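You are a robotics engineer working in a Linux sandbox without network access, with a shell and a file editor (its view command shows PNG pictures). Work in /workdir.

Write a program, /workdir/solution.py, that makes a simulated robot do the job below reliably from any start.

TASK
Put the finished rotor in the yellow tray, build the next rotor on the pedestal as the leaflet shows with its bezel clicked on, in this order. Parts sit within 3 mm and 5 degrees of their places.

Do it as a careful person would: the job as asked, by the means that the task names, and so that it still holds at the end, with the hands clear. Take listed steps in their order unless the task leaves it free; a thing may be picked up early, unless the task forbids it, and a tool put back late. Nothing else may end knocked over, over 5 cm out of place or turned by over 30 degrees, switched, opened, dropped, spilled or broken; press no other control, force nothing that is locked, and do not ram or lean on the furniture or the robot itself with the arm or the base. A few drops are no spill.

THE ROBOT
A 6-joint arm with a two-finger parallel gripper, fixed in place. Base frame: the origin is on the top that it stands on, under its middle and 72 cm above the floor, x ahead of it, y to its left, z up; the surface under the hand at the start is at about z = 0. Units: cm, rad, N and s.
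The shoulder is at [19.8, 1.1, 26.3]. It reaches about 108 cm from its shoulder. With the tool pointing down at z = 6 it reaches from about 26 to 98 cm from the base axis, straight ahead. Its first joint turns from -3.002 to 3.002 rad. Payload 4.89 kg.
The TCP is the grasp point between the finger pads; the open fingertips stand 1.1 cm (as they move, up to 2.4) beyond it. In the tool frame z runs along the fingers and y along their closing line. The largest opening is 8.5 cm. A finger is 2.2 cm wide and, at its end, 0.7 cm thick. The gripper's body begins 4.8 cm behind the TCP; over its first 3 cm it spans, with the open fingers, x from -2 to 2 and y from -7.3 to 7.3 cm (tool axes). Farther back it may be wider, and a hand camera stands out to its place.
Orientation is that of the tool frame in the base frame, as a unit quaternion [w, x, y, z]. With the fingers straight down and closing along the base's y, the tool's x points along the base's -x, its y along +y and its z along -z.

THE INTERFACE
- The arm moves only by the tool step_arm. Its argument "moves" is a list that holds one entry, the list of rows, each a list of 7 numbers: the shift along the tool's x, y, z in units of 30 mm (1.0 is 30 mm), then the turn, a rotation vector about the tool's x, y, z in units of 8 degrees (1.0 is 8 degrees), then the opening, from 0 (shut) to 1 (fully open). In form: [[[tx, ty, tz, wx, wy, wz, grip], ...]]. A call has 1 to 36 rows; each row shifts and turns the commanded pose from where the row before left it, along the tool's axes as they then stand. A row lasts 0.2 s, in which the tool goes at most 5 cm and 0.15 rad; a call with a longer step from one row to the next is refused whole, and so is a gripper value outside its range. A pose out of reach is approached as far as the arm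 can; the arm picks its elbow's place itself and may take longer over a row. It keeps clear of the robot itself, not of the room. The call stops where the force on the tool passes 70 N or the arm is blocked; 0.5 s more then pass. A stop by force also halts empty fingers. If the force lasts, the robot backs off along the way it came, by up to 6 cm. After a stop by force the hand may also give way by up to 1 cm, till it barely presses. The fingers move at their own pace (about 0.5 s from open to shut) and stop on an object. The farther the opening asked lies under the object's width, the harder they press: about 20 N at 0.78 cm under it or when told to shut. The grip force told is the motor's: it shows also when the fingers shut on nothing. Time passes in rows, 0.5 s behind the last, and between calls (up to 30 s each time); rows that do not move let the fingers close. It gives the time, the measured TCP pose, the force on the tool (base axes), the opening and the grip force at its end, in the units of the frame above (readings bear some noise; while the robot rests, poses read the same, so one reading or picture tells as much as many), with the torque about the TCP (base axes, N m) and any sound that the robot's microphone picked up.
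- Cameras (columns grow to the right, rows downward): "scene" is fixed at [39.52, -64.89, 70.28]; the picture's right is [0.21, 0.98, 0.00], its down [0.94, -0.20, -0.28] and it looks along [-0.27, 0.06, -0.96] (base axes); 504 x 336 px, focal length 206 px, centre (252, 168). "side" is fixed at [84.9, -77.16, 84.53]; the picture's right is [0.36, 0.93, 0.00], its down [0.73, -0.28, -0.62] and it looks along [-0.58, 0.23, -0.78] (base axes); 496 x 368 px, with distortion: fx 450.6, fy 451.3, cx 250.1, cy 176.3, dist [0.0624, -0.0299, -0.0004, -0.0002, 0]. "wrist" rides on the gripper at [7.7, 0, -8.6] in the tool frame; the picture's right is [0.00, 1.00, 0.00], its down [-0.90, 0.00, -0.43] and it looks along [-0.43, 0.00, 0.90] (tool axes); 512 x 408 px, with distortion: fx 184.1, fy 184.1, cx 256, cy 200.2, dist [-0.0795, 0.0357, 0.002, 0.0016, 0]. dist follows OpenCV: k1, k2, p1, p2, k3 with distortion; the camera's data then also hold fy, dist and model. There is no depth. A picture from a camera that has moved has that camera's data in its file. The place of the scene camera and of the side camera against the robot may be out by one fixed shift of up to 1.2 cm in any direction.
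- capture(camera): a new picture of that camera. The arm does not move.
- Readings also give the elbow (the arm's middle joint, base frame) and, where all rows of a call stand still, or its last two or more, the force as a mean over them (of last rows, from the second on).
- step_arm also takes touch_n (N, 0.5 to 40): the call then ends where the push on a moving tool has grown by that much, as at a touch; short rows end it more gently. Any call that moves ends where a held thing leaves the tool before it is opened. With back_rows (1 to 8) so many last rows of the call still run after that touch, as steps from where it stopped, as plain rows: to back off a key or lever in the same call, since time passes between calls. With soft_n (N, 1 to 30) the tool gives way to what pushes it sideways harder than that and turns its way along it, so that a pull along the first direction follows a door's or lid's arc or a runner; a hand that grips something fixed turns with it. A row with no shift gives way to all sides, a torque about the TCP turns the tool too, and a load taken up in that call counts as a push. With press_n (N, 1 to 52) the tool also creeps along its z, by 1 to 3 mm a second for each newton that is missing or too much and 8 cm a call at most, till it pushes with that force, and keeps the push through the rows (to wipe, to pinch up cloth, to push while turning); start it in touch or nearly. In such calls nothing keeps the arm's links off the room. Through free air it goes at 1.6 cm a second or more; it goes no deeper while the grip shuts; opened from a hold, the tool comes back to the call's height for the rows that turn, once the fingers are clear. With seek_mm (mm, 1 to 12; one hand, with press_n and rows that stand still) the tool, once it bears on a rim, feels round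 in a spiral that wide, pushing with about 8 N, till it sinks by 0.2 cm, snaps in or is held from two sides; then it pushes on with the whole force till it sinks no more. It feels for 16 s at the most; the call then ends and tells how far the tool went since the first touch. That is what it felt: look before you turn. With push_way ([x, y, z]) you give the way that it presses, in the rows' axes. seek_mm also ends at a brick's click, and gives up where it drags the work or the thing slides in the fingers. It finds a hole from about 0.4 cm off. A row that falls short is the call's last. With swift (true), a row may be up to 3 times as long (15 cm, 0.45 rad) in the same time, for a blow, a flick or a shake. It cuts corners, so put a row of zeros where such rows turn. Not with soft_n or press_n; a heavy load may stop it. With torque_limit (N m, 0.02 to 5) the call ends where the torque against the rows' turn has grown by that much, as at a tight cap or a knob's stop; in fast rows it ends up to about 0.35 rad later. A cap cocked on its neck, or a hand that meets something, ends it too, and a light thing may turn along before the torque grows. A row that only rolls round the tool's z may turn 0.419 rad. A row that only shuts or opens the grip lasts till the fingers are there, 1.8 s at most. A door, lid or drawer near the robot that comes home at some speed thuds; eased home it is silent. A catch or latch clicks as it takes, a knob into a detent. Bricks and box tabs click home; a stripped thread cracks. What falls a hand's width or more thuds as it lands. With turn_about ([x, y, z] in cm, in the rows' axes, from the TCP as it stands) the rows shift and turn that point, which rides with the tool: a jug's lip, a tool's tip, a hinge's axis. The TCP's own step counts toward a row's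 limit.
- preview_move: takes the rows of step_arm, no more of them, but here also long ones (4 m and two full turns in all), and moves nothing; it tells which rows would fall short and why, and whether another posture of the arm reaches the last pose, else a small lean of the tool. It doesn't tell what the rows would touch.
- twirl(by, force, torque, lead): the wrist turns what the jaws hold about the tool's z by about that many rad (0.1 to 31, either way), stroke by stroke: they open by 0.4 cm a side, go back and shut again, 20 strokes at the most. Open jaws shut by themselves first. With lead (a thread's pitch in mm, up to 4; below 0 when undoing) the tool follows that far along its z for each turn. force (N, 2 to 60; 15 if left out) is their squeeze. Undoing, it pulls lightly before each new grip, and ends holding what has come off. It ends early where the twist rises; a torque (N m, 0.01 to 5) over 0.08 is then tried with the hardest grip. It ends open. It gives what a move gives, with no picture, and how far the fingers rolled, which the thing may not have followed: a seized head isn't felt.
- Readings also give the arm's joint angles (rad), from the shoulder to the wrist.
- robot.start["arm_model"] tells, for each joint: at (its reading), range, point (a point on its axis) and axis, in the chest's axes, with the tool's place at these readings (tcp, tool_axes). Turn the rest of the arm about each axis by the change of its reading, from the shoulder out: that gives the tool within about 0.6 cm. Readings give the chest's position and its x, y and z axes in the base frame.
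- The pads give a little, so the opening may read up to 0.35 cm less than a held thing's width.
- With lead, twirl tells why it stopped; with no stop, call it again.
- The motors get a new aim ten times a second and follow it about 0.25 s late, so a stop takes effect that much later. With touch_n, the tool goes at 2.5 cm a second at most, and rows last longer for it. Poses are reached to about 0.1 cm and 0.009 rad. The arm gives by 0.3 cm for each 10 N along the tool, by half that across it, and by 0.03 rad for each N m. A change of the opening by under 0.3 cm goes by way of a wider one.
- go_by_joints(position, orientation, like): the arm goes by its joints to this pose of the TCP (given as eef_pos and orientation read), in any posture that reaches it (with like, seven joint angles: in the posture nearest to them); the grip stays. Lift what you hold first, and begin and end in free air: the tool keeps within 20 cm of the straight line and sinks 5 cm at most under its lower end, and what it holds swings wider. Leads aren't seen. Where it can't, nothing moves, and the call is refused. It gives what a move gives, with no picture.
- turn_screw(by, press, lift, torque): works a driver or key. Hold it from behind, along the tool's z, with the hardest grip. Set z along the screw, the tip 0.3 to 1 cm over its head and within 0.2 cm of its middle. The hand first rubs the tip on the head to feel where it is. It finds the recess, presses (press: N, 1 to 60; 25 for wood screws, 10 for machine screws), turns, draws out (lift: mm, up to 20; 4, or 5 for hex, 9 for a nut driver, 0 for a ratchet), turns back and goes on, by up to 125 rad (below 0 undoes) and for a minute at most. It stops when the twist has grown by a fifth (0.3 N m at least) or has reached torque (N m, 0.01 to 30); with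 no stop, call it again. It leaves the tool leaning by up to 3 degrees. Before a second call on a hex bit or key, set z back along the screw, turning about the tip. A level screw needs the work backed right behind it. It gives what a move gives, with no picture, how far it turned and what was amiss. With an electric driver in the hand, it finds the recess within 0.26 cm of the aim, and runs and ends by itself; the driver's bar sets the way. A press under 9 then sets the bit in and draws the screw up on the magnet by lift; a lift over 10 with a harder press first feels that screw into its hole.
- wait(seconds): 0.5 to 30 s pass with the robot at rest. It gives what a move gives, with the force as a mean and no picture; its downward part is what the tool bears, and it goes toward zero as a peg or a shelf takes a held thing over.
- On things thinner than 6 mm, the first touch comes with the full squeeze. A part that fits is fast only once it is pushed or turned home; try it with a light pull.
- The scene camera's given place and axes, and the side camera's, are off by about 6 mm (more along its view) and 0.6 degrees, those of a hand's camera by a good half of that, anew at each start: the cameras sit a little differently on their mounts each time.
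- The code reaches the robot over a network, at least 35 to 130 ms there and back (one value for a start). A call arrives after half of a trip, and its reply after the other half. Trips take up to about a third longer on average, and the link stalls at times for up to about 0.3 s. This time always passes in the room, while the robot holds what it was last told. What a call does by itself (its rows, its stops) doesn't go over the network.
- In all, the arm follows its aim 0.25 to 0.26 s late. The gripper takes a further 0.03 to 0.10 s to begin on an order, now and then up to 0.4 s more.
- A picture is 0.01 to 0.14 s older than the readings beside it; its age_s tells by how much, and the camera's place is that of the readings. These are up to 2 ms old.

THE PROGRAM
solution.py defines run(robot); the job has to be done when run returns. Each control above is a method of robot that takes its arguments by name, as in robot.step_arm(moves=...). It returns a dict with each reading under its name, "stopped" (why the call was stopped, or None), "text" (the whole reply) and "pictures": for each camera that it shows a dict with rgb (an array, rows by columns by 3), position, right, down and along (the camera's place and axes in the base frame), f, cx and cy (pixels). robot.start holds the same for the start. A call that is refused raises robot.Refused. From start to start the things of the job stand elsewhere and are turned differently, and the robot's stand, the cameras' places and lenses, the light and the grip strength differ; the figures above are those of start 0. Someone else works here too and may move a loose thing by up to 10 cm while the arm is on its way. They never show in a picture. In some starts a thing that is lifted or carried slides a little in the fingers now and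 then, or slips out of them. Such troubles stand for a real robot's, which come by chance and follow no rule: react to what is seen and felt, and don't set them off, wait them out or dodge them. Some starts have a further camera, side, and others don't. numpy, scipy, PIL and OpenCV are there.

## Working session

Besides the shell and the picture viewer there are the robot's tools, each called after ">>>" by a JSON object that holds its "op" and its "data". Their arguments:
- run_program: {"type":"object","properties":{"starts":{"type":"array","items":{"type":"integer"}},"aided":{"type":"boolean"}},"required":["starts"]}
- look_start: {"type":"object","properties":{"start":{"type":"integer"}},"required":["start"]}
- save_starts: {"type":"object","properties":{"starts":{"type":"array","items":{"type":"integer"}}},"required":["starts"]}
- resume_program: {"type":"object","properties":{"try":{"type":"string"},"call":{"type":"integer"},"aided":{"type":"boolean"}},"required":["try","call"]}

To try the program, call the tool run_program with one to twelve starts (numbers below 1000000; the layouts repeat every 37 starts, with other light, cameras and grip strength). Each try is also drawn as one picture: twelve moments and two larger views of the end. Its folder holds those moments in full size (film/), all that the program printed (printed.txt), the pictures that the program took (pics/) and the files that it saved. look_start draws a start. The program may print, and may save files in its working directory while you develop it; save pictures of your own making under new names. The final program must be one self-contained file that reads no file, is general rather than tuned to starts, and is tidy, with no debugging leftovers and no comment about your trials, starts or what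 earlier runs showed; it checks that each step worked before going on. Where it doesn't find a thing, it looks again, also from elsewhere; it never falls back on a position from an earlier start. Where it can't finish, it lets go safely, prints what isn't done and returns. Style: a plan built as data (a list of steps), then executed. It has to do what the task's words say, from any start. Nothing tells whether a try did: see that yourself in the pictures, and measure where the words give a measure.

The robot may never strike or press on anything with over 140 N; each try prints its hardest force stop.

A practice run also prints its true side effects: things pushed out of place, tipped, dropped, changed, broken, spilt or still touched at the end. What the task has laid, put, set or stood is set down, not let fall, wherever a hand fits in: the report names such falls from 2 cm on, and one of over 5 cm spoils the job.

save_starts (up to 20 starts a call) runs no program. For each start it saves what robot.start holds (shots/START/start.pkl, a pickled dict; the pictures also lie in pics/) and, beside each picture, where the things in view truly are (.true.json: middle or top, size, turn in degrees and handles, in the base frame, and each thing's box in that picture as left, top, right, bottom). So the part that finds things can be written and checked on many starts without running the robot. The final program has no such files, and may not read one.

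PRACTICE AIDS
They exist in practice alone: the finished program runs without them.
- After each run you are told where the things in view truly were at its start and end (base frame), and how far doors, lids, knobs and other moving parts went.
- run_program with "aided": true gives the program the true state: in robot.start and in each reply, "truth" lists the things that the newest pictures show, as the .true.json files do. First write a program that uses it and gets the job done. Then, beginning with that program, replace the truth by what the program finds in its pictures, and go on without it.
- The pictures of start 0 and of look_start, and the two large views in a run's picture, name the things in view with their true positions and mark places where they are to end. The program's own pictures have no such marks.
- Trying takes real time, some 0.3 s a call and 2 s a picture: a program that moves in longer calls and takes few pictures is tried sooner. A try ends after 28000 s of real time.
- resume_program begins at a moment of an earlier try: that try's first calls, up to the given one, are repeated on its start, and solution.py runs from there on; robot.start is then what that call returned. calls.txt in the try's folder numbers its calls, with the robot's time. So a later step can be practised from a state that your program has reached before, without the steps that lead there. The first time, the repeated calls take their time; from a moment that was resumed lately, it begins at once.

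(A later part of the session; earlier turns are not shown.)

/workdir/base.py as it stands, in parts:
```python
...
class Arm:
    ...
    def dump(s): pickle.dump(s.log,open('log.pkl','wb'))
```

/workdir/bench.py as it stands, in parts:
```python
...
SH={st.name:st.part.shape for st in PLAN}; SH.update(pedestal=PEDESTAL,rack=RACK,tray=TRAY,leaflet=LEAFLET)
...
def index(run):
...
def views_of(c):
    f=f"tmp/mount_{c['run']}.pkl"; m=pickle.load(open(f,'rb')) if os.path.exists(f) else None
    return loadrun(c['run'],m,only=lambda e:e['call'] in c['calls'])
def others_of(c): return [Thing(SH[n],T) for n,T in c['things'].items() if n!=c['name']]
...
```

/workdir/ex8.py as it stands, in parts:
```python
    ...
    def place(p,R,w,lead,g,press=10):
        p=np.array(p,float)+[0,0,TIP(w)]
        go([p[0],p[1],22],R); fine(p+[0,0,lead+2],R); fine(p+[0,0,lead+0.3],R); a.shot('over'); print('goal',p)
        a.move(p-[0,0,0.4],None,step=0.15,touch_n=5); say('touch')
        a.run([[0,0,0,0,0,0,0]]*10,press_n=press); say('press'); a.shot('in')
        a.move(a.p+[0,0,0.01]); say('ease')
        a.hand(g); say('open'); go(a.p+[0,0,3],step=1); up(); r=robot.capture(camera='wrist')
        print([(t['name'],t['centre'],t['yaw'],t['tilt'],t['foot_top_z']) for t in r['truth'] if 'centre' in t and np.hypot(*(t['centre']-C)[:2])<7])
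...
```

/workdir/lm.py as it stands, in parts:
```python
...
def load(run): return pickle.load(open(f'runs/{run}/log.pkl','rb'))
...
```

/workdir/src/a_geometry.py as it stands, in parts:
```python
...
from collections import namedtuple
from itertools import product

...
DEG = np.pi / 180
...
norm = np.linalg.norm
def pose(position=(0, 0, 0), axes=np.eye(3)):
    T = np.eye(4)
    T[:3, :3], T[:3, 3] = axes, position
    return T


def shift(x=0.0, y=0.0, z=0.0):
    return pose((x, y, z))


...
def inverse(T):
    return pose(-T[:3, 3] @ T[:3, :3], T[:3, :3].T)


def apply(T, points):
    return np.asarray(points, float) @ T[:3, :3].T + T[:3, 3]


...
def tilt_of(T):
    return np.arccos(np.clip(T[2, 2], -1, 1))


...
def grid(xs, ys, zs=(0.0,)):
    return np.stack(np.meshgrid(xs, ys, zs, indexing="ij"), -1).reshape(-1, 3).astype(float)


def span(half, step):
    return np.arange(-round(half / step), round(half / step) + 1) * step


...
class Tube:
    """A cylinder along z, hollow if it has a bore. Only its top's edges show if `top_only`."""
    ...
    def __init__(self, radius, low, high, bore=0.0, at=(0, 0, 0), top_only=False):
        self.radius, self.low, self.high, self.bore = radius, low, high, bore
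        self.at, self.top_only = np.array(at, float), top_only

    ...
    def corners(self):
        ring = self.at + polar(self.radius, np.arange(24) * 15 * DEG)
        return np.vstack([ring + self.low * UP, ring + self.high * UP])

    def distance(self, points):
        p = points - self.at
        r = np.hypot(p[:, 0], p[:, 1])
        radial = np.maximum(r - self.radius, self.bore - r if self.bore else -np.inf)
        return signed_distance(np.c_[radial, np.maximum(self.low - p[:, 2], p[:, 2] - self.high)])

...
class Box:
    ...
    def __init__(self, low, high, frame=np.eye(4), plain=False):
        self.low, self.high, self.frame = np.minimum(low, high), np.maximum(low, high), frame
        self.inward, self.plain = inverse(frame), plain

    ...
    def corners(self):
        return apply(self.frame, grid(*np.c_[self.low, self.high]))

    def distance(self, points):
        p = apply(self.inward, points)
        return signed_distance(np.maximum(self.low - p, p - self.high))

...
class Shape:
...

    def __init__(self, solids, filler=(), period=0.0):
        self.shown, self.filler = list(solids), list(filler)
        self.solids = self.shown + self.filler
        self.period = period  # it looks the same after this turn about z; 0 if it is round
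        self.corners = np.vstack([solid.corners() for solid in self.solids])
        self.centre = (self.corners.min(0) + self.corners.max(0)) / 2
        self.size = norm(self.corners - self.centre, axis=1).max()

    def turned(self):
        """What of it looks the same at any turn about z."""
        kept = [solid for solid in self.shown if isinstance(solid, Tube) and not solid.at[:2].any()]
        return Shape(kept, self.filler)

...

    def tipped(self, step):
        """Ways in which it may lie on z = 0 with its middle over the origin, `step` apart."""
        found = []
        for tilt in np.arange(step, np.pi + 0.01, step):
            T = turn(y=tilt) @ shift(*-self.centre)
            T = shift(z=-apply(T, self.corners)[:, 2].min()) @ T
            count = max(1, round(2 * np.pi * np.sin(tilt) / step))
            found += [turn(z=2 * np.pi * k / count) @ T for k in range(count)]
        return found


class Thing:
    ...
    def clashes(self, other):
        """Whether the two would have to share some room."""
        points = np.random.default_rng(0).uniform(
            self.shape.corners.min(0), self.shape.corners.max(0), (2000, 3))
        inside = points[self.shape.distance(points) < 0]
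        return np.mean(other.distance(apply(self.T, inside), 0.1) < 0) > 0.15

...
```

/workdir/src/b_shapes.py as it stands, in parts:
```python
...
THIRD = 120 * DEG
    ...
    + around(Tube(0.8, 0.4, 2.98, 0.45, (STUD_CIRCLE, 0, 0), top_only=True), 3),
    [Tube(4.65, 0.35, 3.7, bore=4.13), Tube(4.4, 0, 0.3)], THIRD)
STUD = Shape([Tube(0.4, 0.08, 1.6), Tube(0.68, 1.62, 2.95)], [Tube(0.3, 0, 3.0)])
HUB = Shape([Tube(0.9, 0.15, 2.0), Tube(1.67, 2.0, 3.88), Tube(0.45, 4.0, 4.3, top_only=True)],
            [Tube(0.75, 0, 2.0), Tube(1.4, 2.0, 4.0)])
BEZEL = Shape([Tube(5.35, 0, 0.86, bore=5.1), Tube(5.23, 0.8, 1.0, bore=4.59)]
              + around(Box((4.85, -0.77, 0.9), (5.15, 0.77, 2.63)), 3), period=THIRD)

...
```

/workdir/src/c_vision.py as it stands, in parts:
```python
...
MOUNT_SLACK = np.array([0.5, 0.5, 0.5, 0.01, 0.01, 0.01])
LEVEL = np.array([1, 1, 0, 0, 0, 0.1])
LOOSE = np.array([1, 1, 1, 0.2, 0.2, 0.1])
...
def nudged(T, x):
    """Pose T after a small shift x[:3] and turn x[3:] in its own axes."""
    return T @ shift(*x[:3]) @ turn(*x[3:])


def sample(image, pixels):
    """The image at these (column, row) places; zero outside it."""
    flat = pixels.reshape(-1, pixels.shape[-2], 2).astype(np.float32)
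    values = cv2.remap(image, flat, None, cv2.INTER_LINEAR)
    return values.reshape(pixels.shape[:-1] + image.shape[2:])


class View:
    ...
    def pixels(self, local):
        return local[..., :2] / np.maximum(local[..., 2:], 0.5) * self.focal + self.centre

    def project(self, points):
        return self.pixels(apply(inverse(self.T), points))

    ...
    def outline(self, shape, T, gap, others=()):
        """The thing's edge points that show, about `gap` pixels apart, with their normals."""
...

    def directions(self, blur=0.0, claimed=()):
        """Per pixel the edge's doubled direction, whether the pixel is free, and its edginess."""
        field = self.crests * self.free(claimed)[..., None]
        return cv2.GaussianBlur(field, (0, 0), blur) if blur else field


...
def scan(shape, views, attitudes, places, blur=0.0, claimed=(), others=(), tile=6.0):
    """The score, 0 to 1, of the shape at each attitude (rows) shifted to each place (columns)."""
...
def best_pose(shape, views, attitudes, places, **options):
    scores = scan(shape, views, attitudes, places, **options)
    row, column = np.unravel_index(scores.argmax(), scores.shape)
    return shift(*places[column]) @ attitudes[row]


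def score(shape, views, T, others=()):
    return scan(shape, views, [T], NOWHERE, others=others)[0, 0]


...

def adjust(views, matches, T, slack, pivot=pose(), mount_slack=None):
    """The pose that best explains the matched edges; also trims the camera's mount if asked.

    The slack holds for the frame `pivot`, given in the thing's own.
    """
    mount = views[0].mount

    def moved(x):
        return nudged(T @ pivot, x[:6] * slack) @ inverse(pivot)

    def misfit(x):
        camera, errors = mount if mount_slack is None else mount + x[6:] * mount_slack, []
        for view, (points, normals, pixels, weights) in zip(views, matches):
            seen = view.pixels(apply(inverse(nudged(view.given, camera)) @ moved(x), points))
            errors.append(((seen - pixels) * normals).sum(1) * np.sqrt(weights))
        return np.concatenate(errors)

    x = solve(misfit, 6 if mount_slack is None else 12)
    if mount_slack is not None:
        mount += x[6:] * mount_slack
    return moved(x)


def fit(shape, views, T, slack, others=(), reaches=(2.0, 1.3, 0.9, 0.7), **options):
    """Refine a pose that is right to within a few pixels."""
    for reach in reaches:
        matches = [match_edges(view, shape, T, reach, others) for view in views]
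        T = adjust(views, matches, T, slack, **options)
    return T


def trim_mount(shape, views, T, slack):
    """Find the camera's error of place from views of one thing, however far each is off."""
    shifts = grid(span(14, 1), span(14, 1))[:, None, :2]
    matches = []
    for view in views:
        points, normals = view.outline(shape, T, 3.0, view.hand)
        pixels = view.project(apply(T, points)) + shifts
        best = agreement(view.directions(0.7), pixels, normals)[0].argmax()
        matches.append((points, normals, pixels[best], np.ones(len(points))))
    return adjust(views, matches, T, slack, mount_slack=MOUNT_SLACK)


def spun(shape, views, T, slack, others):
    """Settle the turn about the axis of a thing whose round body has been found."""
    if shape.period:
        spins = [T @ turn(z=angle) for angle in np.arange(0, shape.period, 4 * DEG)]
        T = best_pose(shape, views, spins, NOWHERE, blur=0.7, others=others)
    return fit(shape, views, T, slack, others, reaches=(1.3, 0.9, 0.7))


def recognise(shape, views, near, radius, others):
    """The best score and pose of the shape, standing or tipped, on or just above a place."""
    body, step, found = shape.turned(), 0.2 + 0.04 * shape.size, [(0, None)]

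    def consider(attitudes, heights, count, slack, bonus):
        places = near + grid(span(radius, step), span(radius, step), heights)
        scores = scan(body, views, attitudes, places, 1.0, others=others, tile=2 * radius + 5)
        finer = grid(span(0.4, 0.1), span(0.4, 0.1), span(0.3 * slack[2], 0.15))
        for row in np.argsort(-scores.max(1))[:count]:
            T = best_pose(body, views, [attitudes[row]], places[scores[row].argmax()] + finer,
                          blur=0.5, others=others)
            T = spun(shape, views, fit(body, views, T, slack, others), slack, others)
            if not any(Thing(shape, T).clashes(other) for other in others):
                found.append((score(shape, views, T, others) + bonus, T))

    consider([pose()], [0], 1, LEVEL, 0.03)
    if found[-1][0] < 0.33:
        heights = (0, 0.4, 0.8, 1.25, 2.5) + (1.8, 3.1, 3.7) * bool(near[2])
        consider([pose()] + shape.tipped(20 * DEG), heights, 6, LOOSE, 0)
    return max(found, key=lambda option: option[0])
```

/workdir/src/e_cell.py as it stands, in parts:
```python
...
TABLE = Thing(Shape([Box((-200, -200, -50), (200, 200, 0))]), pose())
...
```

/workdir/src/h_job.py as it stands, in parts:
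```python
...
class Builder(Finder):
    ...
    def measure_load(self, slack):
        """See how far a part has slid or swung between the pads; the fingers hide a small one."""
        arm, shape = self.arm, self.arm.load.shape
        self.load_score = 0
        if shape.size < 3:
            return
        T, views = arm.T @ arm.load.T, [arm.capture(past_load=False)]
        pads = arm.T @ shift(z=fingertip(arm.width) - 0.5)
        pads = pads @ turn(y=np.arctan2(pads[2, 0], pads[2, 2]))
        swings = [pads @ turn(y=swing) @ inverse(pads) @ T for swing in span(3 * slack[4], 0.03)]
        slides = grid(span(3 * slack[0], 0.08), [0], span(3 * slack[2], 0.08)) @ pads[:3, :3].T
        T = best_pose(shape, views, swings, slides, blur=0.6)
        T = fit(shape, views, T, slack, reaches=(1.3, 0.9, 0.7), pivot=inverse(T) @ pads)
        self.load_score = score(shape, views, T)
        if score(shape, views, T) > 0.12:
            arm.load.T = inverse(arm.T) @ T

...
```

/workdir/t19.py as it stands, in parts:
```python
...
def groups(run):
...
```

```bash
cd /workdir; python3 - <<'EOF'
s=open('src/c_vision.py').read()
s=s.replace('''def adjust(views, matches, T, slack, pivot=pose(), mount_slack=None):
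    """The pose that best explains the matched edges; also trims the camera's mount if asked.

    The slack holds for the frame `pivot`, given in the thing's own.
    """''','''def adjust(views, matches, T, slack, pivot, mount_slack=None):
    """The pose that best explains the matched edges; also trims the camera's mount if asked.

    The slack holds for the axes of the frame `pivot`.
    """''').replace("return nudged(T @ pivot, x[:6] * slack) @ inverse(pivot)","return nudged(pivot, x[:6] * slack) @ inverse(pivot) @ T")
s=s.replace('''def fit(shape, views, T, slack, others=(), reaches=(2.0, 1.3, 0.9, 0.7), **options):
    """Refine a pose that is right to within a few pixels."""
''','''def fit(shape, views, T, slack, others=(), reaches=(2.0, 1.3, 0.9, 0.7), pivot=None, mount_slack=None):
    """Refine a pose that is right to within a few pixels."""
    pivot = shift(*apply(T, shape.centre)) if pivot is None else pivot
''').replace("T = adjust(views, matches, T, slack, **options)","T = adjust(views, matches, T, slack, pivot, mount_slack)")
s=s.replace("return adjust(views, matches, T, slack, mount_slack=MOUNT_SLACK)","return adjust(views, matches, T, slack, T, MOUNT_SLACK)")
s=s.replace('''    def directions(self, blur''','''    def without(self, things):
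        """This view with the edges of known things rubbed out."""
        kept = np.ones(self.rgb.shape[:2], np.uint8)
        for thing in things:
            if apply(inverse(self.T), thing.middle)[2] > 0:
                points = self.outline(thing.shape, thing.T, 1.0, [t for t in things if t is not thing])[0]
                for pixel in self.project(apply(thing.T, points)).round().astype(np.int32):
                    cv2.circle(kept, tuple(pixel), 2, 0, -1)
        view = copy(self)
        view.crests = self.crests * kept[..., None]
        return view

    def directions(self, blur''')
i=s.index('def recognise')
s=s[:i]+'''def recognise(shape, views, near, radius, others):
    """The best score and pose of the shape, standing or tipped, on or just above a place."""
    body, step, found = shape.turned(), 0.2 + 0.04 * shape.size, [(0, None)]
    others = [other for other in others if other.distance(near[None], 25.0)[0] < 25]
    views = [view.without(others) for view in views]
    heights = (0, 0.4, 0.8, 1.25, 2.5) + (1.8, 3.1, 3.7) * bool(near[2])
    for attitudes, heights, count, slack, bonus in (
            ([pose()], [0], 1, LEVEL, 0.05),
            (shape.tipped(shape.rests, 15 * DEG), [0], 3, LEVEL, 0.05),
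            (shape.tipped(range(0, 181, 20), 20 * DEG), heights, 6, LOOSE, 0)):
        places = near + grid(span(radius, step), span(radius, step), heights)
        scores = scan(body, views, attitudes, places, 1.0, others=others, tile=2 * radius + 5)
        finer = grid(span(0.4, 0.1), span(0.4, 0.1), span(0.3 * slack[2], 0.15))
        for row in np.argsort(-scores.max(1))[:count]:
            T = best_pose(body, views, [attitudes[row]], places[scores[row].argmax()] + finer,
                          blur=0.5, others=others)
            T = spun(shape, views, fit(body, views, T, slack, others), slack, others)
            if not any(Thing(shape, T).clashes(other) for other in [TABLE, *others]):
                found.append((score(shape, views, T, others) + bonus, T))
                DEBUG.append((bonus, T, views, others))
        if max(merit for merit, _ in found) > 0.35:
            break
    return max(found, key=lambda option: option[0])


DEBUG = []
'''
open('src/c_vision.py','w').write(s)
s=open('src/a_geometry.py').read()
s=s.replace("from itertools","from copy import copy\nfrom itertools")
s=s.replace("def __init__(self, solids, filler=(), period=0.0):","def __init__(self, solids, filler=(), period=0.0, rests=(90,)):")
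s=s.replace("        self.corners = np.vstack([solid.corners() for solid in self.solids])","        self.rests = rests  # the tilts, in degrees, at which it lies when it has tipped over\n        self.corners = np.vstack([solid.corners() for solid in self.solids])")
s=s.replace('''    def tipped(self, step):
        """Ways in which it may lie on z = 0 with its middle over the origin, `step` apart."""
        found = []
        for tilt in np.arange(step, np.pi + 0.01, step):''','''    def tipped(self, tilts, step):
        """Its poses on z = 0 with its middle over the origin, at these tilts in degrees."""
        found = []
        for tilt in np.array(tilts) * DEG:''')
open('src/a_geometry.py','w').write(s)
s=open('src/b_shapes.py').read()
s=s.replace("Tube(4.4, 0, 0.3)], THIRD)","Tube(4.4, 0, 0.3)], THIRD, (84, 168))")
s=s.replace("[Tube(0.3, 0, 3.0)])","[Tube(0.3, 0, 3.0)], rests=(90, 180))").replace("Tube(1.4, 2.0, 4.0)])","Tube(1.4, 2.0, 4.0)], rests=(68.5, 90, 162))").replace("3), period=THIRD)","3), period=THIRD, rests=(180,))")
open('src/b_shapes.py','w').write(s)
s=open('src/h_job.py').read()
s=s.replace("pivot=inverse(T) @ pads)","pivot=pads)")
open('src/h_job.py','w').write(s)
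EOF
cat > t23.py <<'EOF'
exec(open('bench.py').read().split("if __name__")[0])
C=pickle.load(open('tmp/groups.pkl','rb')); C=[c for c in C if c['name'].split()[-1] in('stud','hub')]
C=[c for k,c in enumerate(C) if k%2==int(sys.argv[1])]; R=[]
for c in C:
    V=views_of(c); sh=SH[c['name']]; DEBUG.clear(); t=time.time()
    r=recognise(sh,V,c['p']*(1,1,0),1+0.5*sh.size,others_of(c)); t=time.time()-t; cands=[]
    for bonus,T,vs,oth in DEBUG:
        F=[]
        for v in vs:
            P,n=v.outline(sh,T,1.0,oth)
            u=v.project(apply(T,P)); val=sample(v.directions(),u[None])[0] if len(P) else np.zeros((0,4)); x,y=n.T
            F.append(dict(P=P,u=u-v.project(apply(T,sh.centre)),n=n,a=val[:,0]*(x*x-y*y)+val[:,1]*2*x*y,seen=val[:,2],e=val[:,3]))
        tr=[t for t in c['near'] if c['name'].split()[-1] in t['name']]
        err=min([norm(apply(T,sh.centre)-t['centre'])+abs(tilt_of(T)/DEG-t['tilt'])/50 for t in tr],default=9)
        cands.append(dict(bonus=bonus,T=T,s=score(sh,vs,T,oth),F=F,err=err))
    R.append(dict(c=c,cands=cands,t=t))
pickle.dump(R,open(f'tmp/rec{sys.argv[1]}.pkl','wb'))
EOF
export OMP_NUM_THREADS=1 OPENBLAS_NUM_THREADS=1; (timeout 550 python3 t23.py 0 & timeout 550 python3 t23.py 1; wait)
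cat > t24.py <<'EOF'
import pickle,numpy as np
R=pickle.load(open('tmp/rec0.pkl','rb'))+pickle.load(open('tmp/rec1.pkl','rb'))
def bydir(c,k=4):
    n=np.vstack([f['n'] for f in c['F']]); a=np.concatenate([f['a'] for f in c['F']]); s=np.concatenate([f['seen'] for f in c['F']])
    out=[]
    for f in c['F']:
        b=(np.arctan2(f['u'][:,1],f['u'][:,0])/2/np.pi*k%k).astype(int)
        out.append([f['a'][b==i].sum()/(f['seen'][b==i].sum()+2) for i in range(k)])
    return np.array(out)
def bypart(c):
    P=np.vstack([f['P'] for f in c['F']]); a=np.concatenate([f['a'] for f in c['F']]); s=np.concatenate([f['seen'] for f in c['F']])
    b=np.digitize(P[:,2],P[:,2].max()*np.array([0.45,0.85]))
    return np.array([a[b==i].sum()/(s[b==i].sum()+10) for i in range(3)])
feats={'s':lambda c:c['s'],'s+b':lambda c:c['s']+c['bonus'],
 'sqrt6':lambda c:np.mean(np.sqrt(np.maximum(bydir(c,6),0)))**2,
 'sqrt4':lambda c:np.mean(np.sqrt(np.maximum(bydir(c,4),0)))**2,
 'lowhalf6':lambda c:np.sort(bydir(c,6),1)[:,:3].mean(),
 'minpart':lambda c:bypart(c).min(),
 'view2':lambda c:np.sort([f['a'].sum()/(f['seen'].sum()+10) for f in c['F']])[:2].mean()}
np.set_printoptions(precision=2,suppress=True,linewidth=200)
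print('time',np.mean([r['t'] for r in R]))
for nm,fn in feats.items():
    up=[];tip=[];neg=[]
    for r in R:
        good=[fn(c) for c in r['cands'] if c['err']<0.35]; bad=[fn(c) for c in r['cands'] if c['err']>1.0]
        tr=[t for t in r['c']['near'] if r['c']['name'].split()[-1] in t['name']]
        if tr: (tip if tr[0]['tilt']>20 else up).append(max(good,default=-1))
        neg.append(max(bad,default=0))
    print(nm,'up',np.sort(up)[:5],'tip',np.array(tip),'neg',np.sort(neg)[::-1][:8])
EOF
python3 t24.py
```

```text
time 1.9715632991256
s up [-1. -1. -1. -1. -1.] tip [0.22 0.24 0.39 0.27 0.18 0.22] neg [0.32 0.29 0.25 0.21 0.2  0.2  0.2  0.19]
s+b up [-1. -1. -1. -1. -1.] tip [0.27 0.29 0.44 0.29 0.18 0.27] neg [0.34 0.29 0.26 0.25 0.21 0.21 0.2  0.2 ]
sqrt6 up [-1. -1. -1. -1. -1.] tip [0.18 0.21 0.41 0.24 0.14 0.17] neg [0.17 0.15 0.14 0.14 0.13 0.13 0.12 0.11]
sqrt4 up [-1. -1. -1. -1. -1.] tip [0.2  0.22 0.42 0.25 0.15 0.19] neg [0.2  0.17 0.16 0.15 0.15 0.14 0.14 0.13]
lowhalf6 up [-1. -1. -1. -1. -1.] tip [0.11 0.2  0.33 0.19 0.08 0.11] neg [0.08 0.08 0.06 0.06 0.06 0.05 0.05 0.05]Traceback (most recent call last):
  File "/workdir/t24.py", line 25, in <module>
    good=[fn(c) for c in r['cands'] if c['err']<0.35]; bad=[fn(c) for c in r['cands'] if c['err']>1.0]
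                                                            ~~^^^
  File "/workdir/t24.py", line 18, in <lambda>
    'minpart':lambda c:bypart(c).min(),
                       ~~~~~~^^^
  File "/workdir/t24.py", line 12, in bypart
    b=np.digitize(P[:,2],P[:,2].max()*np.array([0.45,0.85]))
                         ~~~~~~~~~~^^
    return umr_maximum(a, axis, None, out, keepdims, initial, where)
ValueError: zero-size array to reduction operation maximum which has no identity
```

```bash
cd /workdir && ls && wc -l src/*.py && cat mk.sh && cat src/a_geometry.py src/b_shapes.py
```

```text
base.py
bench.py
cal0.py
dv.py
ex1.py
ex10.py
ex11.py
ex2.py
ex3.py
ex4.py
ex5.py
ex6.py
ex7.py
ex8.py
ex9.py
inhand.py
kin.py
lm.py
meas.py
mk.sh
mont.py
pics
runs
shots
solution.py
src
start0
summ.py
t1.py
t10.py
t11.py
t12.py
t13.py
t14.py
t15.py
t16.py
t17.py
t18.py
t19.py
t2.py
t20.py
t21.py
t22.py
t23.py
t24.py
t3.py
t4.py
t5.py
t6.py
t7.py
t8.py
t9.py
tab.py
tmp
tri.py
  249 src/a_geometry.py
   45 src/b_shapes.py
  288 src/c_vision.py
   30 src/collect.py
  178 src/d_arm.py
   68 src/dev.py
  101 src/e_cell.py
  161 src/f_find.py
   79 src/g_grasp.py
  267 src/h_job.py
 1466 total
#!/bin/bash
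cd /workdir
if [ "$1" = final ]; then cat src/[a-h]_*.py > solution.py; else cat src/[a-h]_*.py src/dev.py > solution.py; fi
python3 -c "import ast;ast.parse(open('solution.py').read())" && wc -l solution.py
"""Put the finished rotor in the yellow tray and build the next one on the pedestal.

Every thing is described by a few solids. The same solids give the edges that are sought in
the wrist camera's pictures, tell what hides what, and are the obstacles for grasps and
paths. Lengths are in cm, angles in rad unless said otherwise; a pose is a 4 x 4 matrix.
"""
from collections import namedtuple
from copy import copy
from itertools import product

import cv2
import numpy as np
from scipy.spatial.transform import Rotation


class Trouble(Exception):
    """An attempt did not work."""


# ------------------------------------------------------------------------------ geometry

DEG = np.pi / 180
UP = np.array([0.0, 0.0, 1.0])
norm = np.linalg.norm


def pose(position=(0, 0, 0), axes=np.eye(3)):
    T = np.eye(4)
    T[:3, :3], T[:3, 3] = axes, position
    return T


def shift(x=0.0, y=0.0, z=0.0):
    return pose((x, y, z))


def turn(x=0.0, y=0.0, z=0.0):
    return pose(axes=cv2.Rodrigues(np.array([x, y, z], float))[0])


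def inverse(T):
    return pose(-T[:3, 3] @ T[:3, :3], T[:3, :3].T)


def apply(T, points):
    return np.asarray(points, float) @ T[:3, :3].T + T[:3, 3]


def turn_between(A, B):
    """The rotation vector that takes pose A to pose B, in A's axes."""
    return Rotation.from_matrix(A[:3, :3].T @ B[:3, :3]).as_rotvec()


def yaw_of(T):
    return np.arctan2(T[1, 0], T[0, 0])


def tilt_of(T):
    return np.arccos(np.clip(T[2, 2], -1, 1))


def wrap(angle, period=2 * np.pi):
    return (angle + period / 2) % period - period / 2


def polar(radius, angle):
    return np.array([radius * np.cos(angle), radius * np.sin(angle), 0 * angle]).T


def grid(xs, ys, zs=(0.0,)):
    return np.stack(np.meshgrid(xs, ys, zs, indexing="ij"), -1).reshape(-1, 3).astype(float)


def span(half, step):
    return np.arange(-round(half / step), round(half / step) + 1) * step


def signed_distance(beyond):
    """The distance to a solid, from how far a point lies beyond its faces along each axis."""
    return norm(np.maximum(beyond, 0), axis=1) + np.minimum(beyond.max(axis=1), 0)


SKIN = 0.04  # a sight line may graze a solid this deep


class Tube:
    """A cylinder along z, hollow if it has a bore. Only its top's edges show if `top_only`."""
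    plain = False

    def __init__(self, radius, low, high, bore=0.0, at=(0, 0, 0), top_only=False):
        self.radius, self.low, self.high, self.bore = radius, low, high, bore
        self.at, self.top_only = np.array(at, float), top_only

    def placed(self, T):
        return Tube(self.radius, self.low, self.high, self.bore, apply(T, self.at), self.top_only)

    def corners(self):
        ring = self.at + polar(self.radius, np.arange(24) * 15 * DEG)
        return np.vstack([ring + self.low * UP, ring + self.high * UP])

    def distance(self, points):
        p = points - self.at
        r = np.hypot(p[:, 0], p[:, 1])
        radial = np.maximum(r - self.radius, self.bore - r if self.bore else -np.inf)
        return signed_distance(np.c_[radial, np.maximum(self.low - p[:, 2], p[:, 2] - self.high)])

    def hides(self, points, eye):
        p, d = points - self.at, eye - points + 1e-9
        ends = (np.array([[self.low + SKIN], [self.high - SKIN]]) - p[:, 2]) / d[:, 2]
        first, last = np.clip(np.sort(ends, axis=0), 0, 1)
        p, d = p[:, :2], d[:, :2]
        nearest = np.clip(-(p * d).sum(1) / (d * d).sum(1), first, last)
        r = norm(p + np.stack([first, last, nearest])[..., None] * d, axis=2)
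        return (first < last) & (r[2] < self.radius - SKIN) & (r.max(0) > self.bore + SKIN)

    def edges(self, eye, spacing):
        """Points on the rims and on the two outlines of the wall, each with its tangent."""
        found = []
        for r, z in product((self.radius, self.bore), (self.high, self.low)):
            if r and (z == self.high or not self.top_only):
                a = np.linspace(0, 2 * np.pi, max(10, int(6.3 * r / spacing)), endpoint=False)
                found.append(np.c_[polar(r, a) + z * UP, polar(1, a + np.pi / 2)])
        x, y, _ = eye - self.at
        count = int((self.high - self.low) / spacing)
        if np.hypot(x, y) > 1.2 * self.radius and count and not self.top_only:
            zs = np.linspace(self.low, self.high, count + 2)[1:-1, None]
            for side in (-1, 1):
                a = np.arctan2(y, x) + side * np.arccos(self.radius / np.hypot(x, y))
                found.append(np.c_[polar(self.radius, a) + zs * UP, np.tile(UP, (count, 1))])
        return np.vstack(found) + np.r_[self.at, 0, 0, 0]


class Box:
    """A block; its faces show no detail if it is `plain`."""

    def __init__(self, low, high, frame=np.eye(4), plain=False):
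        self.low, self.high, self.frame = np.minimum(low, high), np.maximum(low, high), frame
        self.inward, self.plain = inverse(frame), plain

    def placed(self, T):
        return Box(self.low, self.high, T @ self.frame, self.plain)

    def corners(self):
        return apply(self.frame, grid(*np.c_[self.low, self.high]))

    def distance(self, points):
        p = apply(self.inward, points)
        return signed_distance(np.maximum(self.low - p, p - self.high))

    def hides(self, points, eye):
        p = apply(self.inward, points)
        ends = (np.array([[self.low + SKIN], [self.high - SKIN]]) - p) / (
            apply(self.inward, eye) - p + 1e-9)
        return np.maximum(ends.min(0).max(1), 0) < np.minimum(ends.max(0).min(1), 1)

    def edges(self, eye, spacing):
        found = []
        for axis in range(3):
            count = int((self.high[axis] - self.low[axis]) / spacing)
            ranges = list(np.c_[self.low, self.high])
            ranges[axis] = np.linspace(*ranges[axis], count + 2)[1:-1]
            points = apply(self.frame, grid(*ranges))
            found.append(np.c_[points, np.tile(self.frame[:3, axis], (len(points), 1))])
        return np.vstack(found)


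class Shape:
    """Solids that make up a thing. `filler` takes up room but shows no edges worth seeking."""

    def __init__(self, solids, filler=(), period=0.0, rests=(90,)):
        self.shown, self.filler = list(solids), list(filler)
        self.solids = self.shown + self.filler
        self.period = period  # it looks the same after this turn about z; 0 if it is round
        self.rests = rests  # the tilts, in degrees, at which it lies when it has tipped over
        self.corners = np.vstack([solid.corners() for solid in self.solids])
        self.centre = (self.corners.min(0) + self.corners.max(0)) / 2
        self.size = norm(self.corners - self.centre, axis=1).max()

    def turned(self):
        """What of it looks the same at any turn about z."""
        kept = [solid for solid in self.shown if isinstance(solid, Tube) and not solid.at[:2].any()]
        return Shape(kept, self.filler)

    def distance(self, points):
        return np.min([solid.distance(points) for solid in self.solids], axis=0)

    def hides(self, points, eye):
        return np.any([solid.hides(points, eye) for solid in self.solids], axis=0)

    def edges(self, eye, spacing):
        found = np.vstack([solid.edges(eye, spacing) for solid in self.shown])
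        return found[~self.hides(found[:, :3], eye)]

    def tipped(self, tilts, step):
        """Its poses on z = 0 with its middle over the origin, at these tilts in degrees."""
        found = []
        for tilt in np.array(tilts) * DEG:
            T = turn(y=tilt) @ shift(*-self.centre)
            T = shift(z=-apply(T, self.corners)[:, 2].min()) @ T
            count = max(1, round(2 * np.pi * np.sin(tilt) / step))
            found += [turn(z=2 * np.pi * k / count) @ T for k in range(count)]
        return found


class Thing:
    def __init__(self, shape, T):
        self.shape, self.T = shape, T

    @property
    def middle(self):
        return apply(self.T, self.shape.centre)

    def distance(self, points, within=8.0):
        """Each point's distance from the thing, cut off at `within`."""
        found = np.full(len(points), within)
        near = norm(points - self.middle, axis=1) < self.shape.size + within
        if near.any():
            local = apply(inverse(self.T), points[near])
            found[near] = np.minimum(self.shape.distance(local), within)
        return found

    def clashes(self, other):
        """Whether the two would have to share some room."""
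        points = np.random.default_rng(0).uniform(
            self.shape.corners.min(0), self.shape.corners.max(0), (2000, 3))
        inside = points[self.shape.distance(points) < 0]
        return np.mean(other.distance(apply(self.T, inside), 0.1) < 0) > 0.15

    def near_line(self, a, b, margin):
        """Whether the thing may come within this margin of the line from a to b."""
        way, middle = b - a, self.middle
        nearest = a + way * np.clip((middle - a) @ way / (way @ way), 0, 1)
        return norm(nearest - middle) < self.shape.size + margin

    def hides(self, points, eye):
        inward = inverse(self.T)
        return self.shape.hides(apply(inward, points), apply(inward, eye))


def around(solid, count, first=0.0):
    return [solid.placed(turn(z=first + 2 * np.pi * k / count)) for k in range(count)]


def assembly(*members, period=0.0):
    """One shape from (shape, pose) pairs."""
    return Shape([solid.placed(T) for shape, T in members for solid in shape.shown],
                 [solid.placed(T) for shape, T in members for solid in shape.filler], period)


# -------------------------------------------------------------------------------- things
# The bench frame has its origin under the pedestal's middle, x toward the leaflet and z up.

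THIRD = 120 * DEG
STUD_CIRCLE = 2.87

SLEEVE = Shape([Tube(5.0, 0, 4.2, bore=4.7)])
CARRIER = Shape(
    [Tube(5.0, 3.55, 4.05, 4.2), Tube(4.65, 0.3, 0.42), Tube(1.53, 0.4, 4.82, 1.0, top_only=True)]
    + around(Tube(0.8, 0.4, 2.98, 0.45, (STUD_CIRCLE, 0, 0), top_only=True), 3),
    [Tube(4.65, 0.35, 3.7, bore=4.13), Tube(4.4, 0, 0.3)], THIRD, (84, 168))
STUD = Shape([Tube(0.4, 0.08, 1.6), Tube(0.68, 1.62, 2.95)], [Tube(0.3, 0, 3.0)], rests=(90, 180))
HUB = Shape([Tube(0.9, 0.15, 2.0), Tube(1.67, 2.0, 3.88), Tube(0.45, 4.0, 4.3, top_only=True)],
            [Tube(0.75, 0, 2.0), Tube(1.4, 2.0, 4.0)], rests=(68.5, 90, 162))
BEZEL = Shape([Tube(5.35, 0, 0.86, bore=5.1), Tube(5.23, 0.8, 1.0, bore=4.59)]
              + around(Box((4.85, -0.77, 0.9), (5.15, 0.77, 2.63)), 3), period=THIRD, rests=(180,))

SLEEVE_SEAT = shift(z=5.6)
CARRIER_SEAT = shift(z=6.3)
BEZEL_SEAT = turn(z=-90 * DEG) @ shift(z=9.65)
# These are given in the carrier's frame.
STUD_SEATS = [turn(z=k * THIRD) @ shift(STUD_CIRCLE, 0, 1.3) for k in range(3)]
HUB_SEAT = shift(z=2.8)

ROTOR = assembly(*[(shape, inverse(SLEEVE_SEAT) @ seat) for shape, seat in zip(
    (SLEEVE, CARRIER, BEZEL, HUB, STUD, STUD, STUD),
    (SLEEVE_SEAT, CARRIER_SEAT, BEZEL_SEAT, *CARRIER_SEAT @ [HUB_SEAT, *STUD_SEATS]))],
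    period=THIRD)
PEDESTAL = Shape(
    [Box((-6, -6, 0), (6, 6, 1.25), plain=True), Tube(5.2, 4.8, 5.6), Tube(4.68, 5.6, 6.3)]
    + around(Tube(0.5, 1.2, 1.36, 0.25, (5.115, 5.115, 0), top_only=True), 4)
    + around(Tube(0.5, 6.2, 6.32, 0.25, (2.51, 2.51, 0), top_only=True), 4),
    [Tube(3.4, 1.2, 4.8)], 90 * DEG)
TRAY = Shape(around(Box((7.55, -7.6, 0), (7.95, 7.6, 2)), 4),
             [Box((-6.9, -6.9, 0), (6.9, 6.9, 0.4), plain=True)]
             + around(Tube(1.0, 0, 0.5, at=(6.7, 6.7, 0)), 4), 90 * DEG)
RACK = Shape(
    [Box((-2, -8.9, 0), (2, 8.9, 2.5), plain=True), Box((-2, -10.4, 0), (2, 10.4, 0.3), plain=True)]
    + [Tube(radius, 2, 2.5, at=(0, y, 0), top_only=True)
       for radius, y in ((1.05, -6.85), (0.5, -2.25), (0.5, 2.3), (0.5, 6.9))],
    around(Tube(0.7, 0, 0.4, at=(0, 9.6, 0)), 2), 2 * np.pi)
LEAN = turn(y=27 * DEG)
LEAFLET = Shape([Box((0, -21, 0), (0.3, 21, 29.7), LEAN)], period=2 * np.pi)
```

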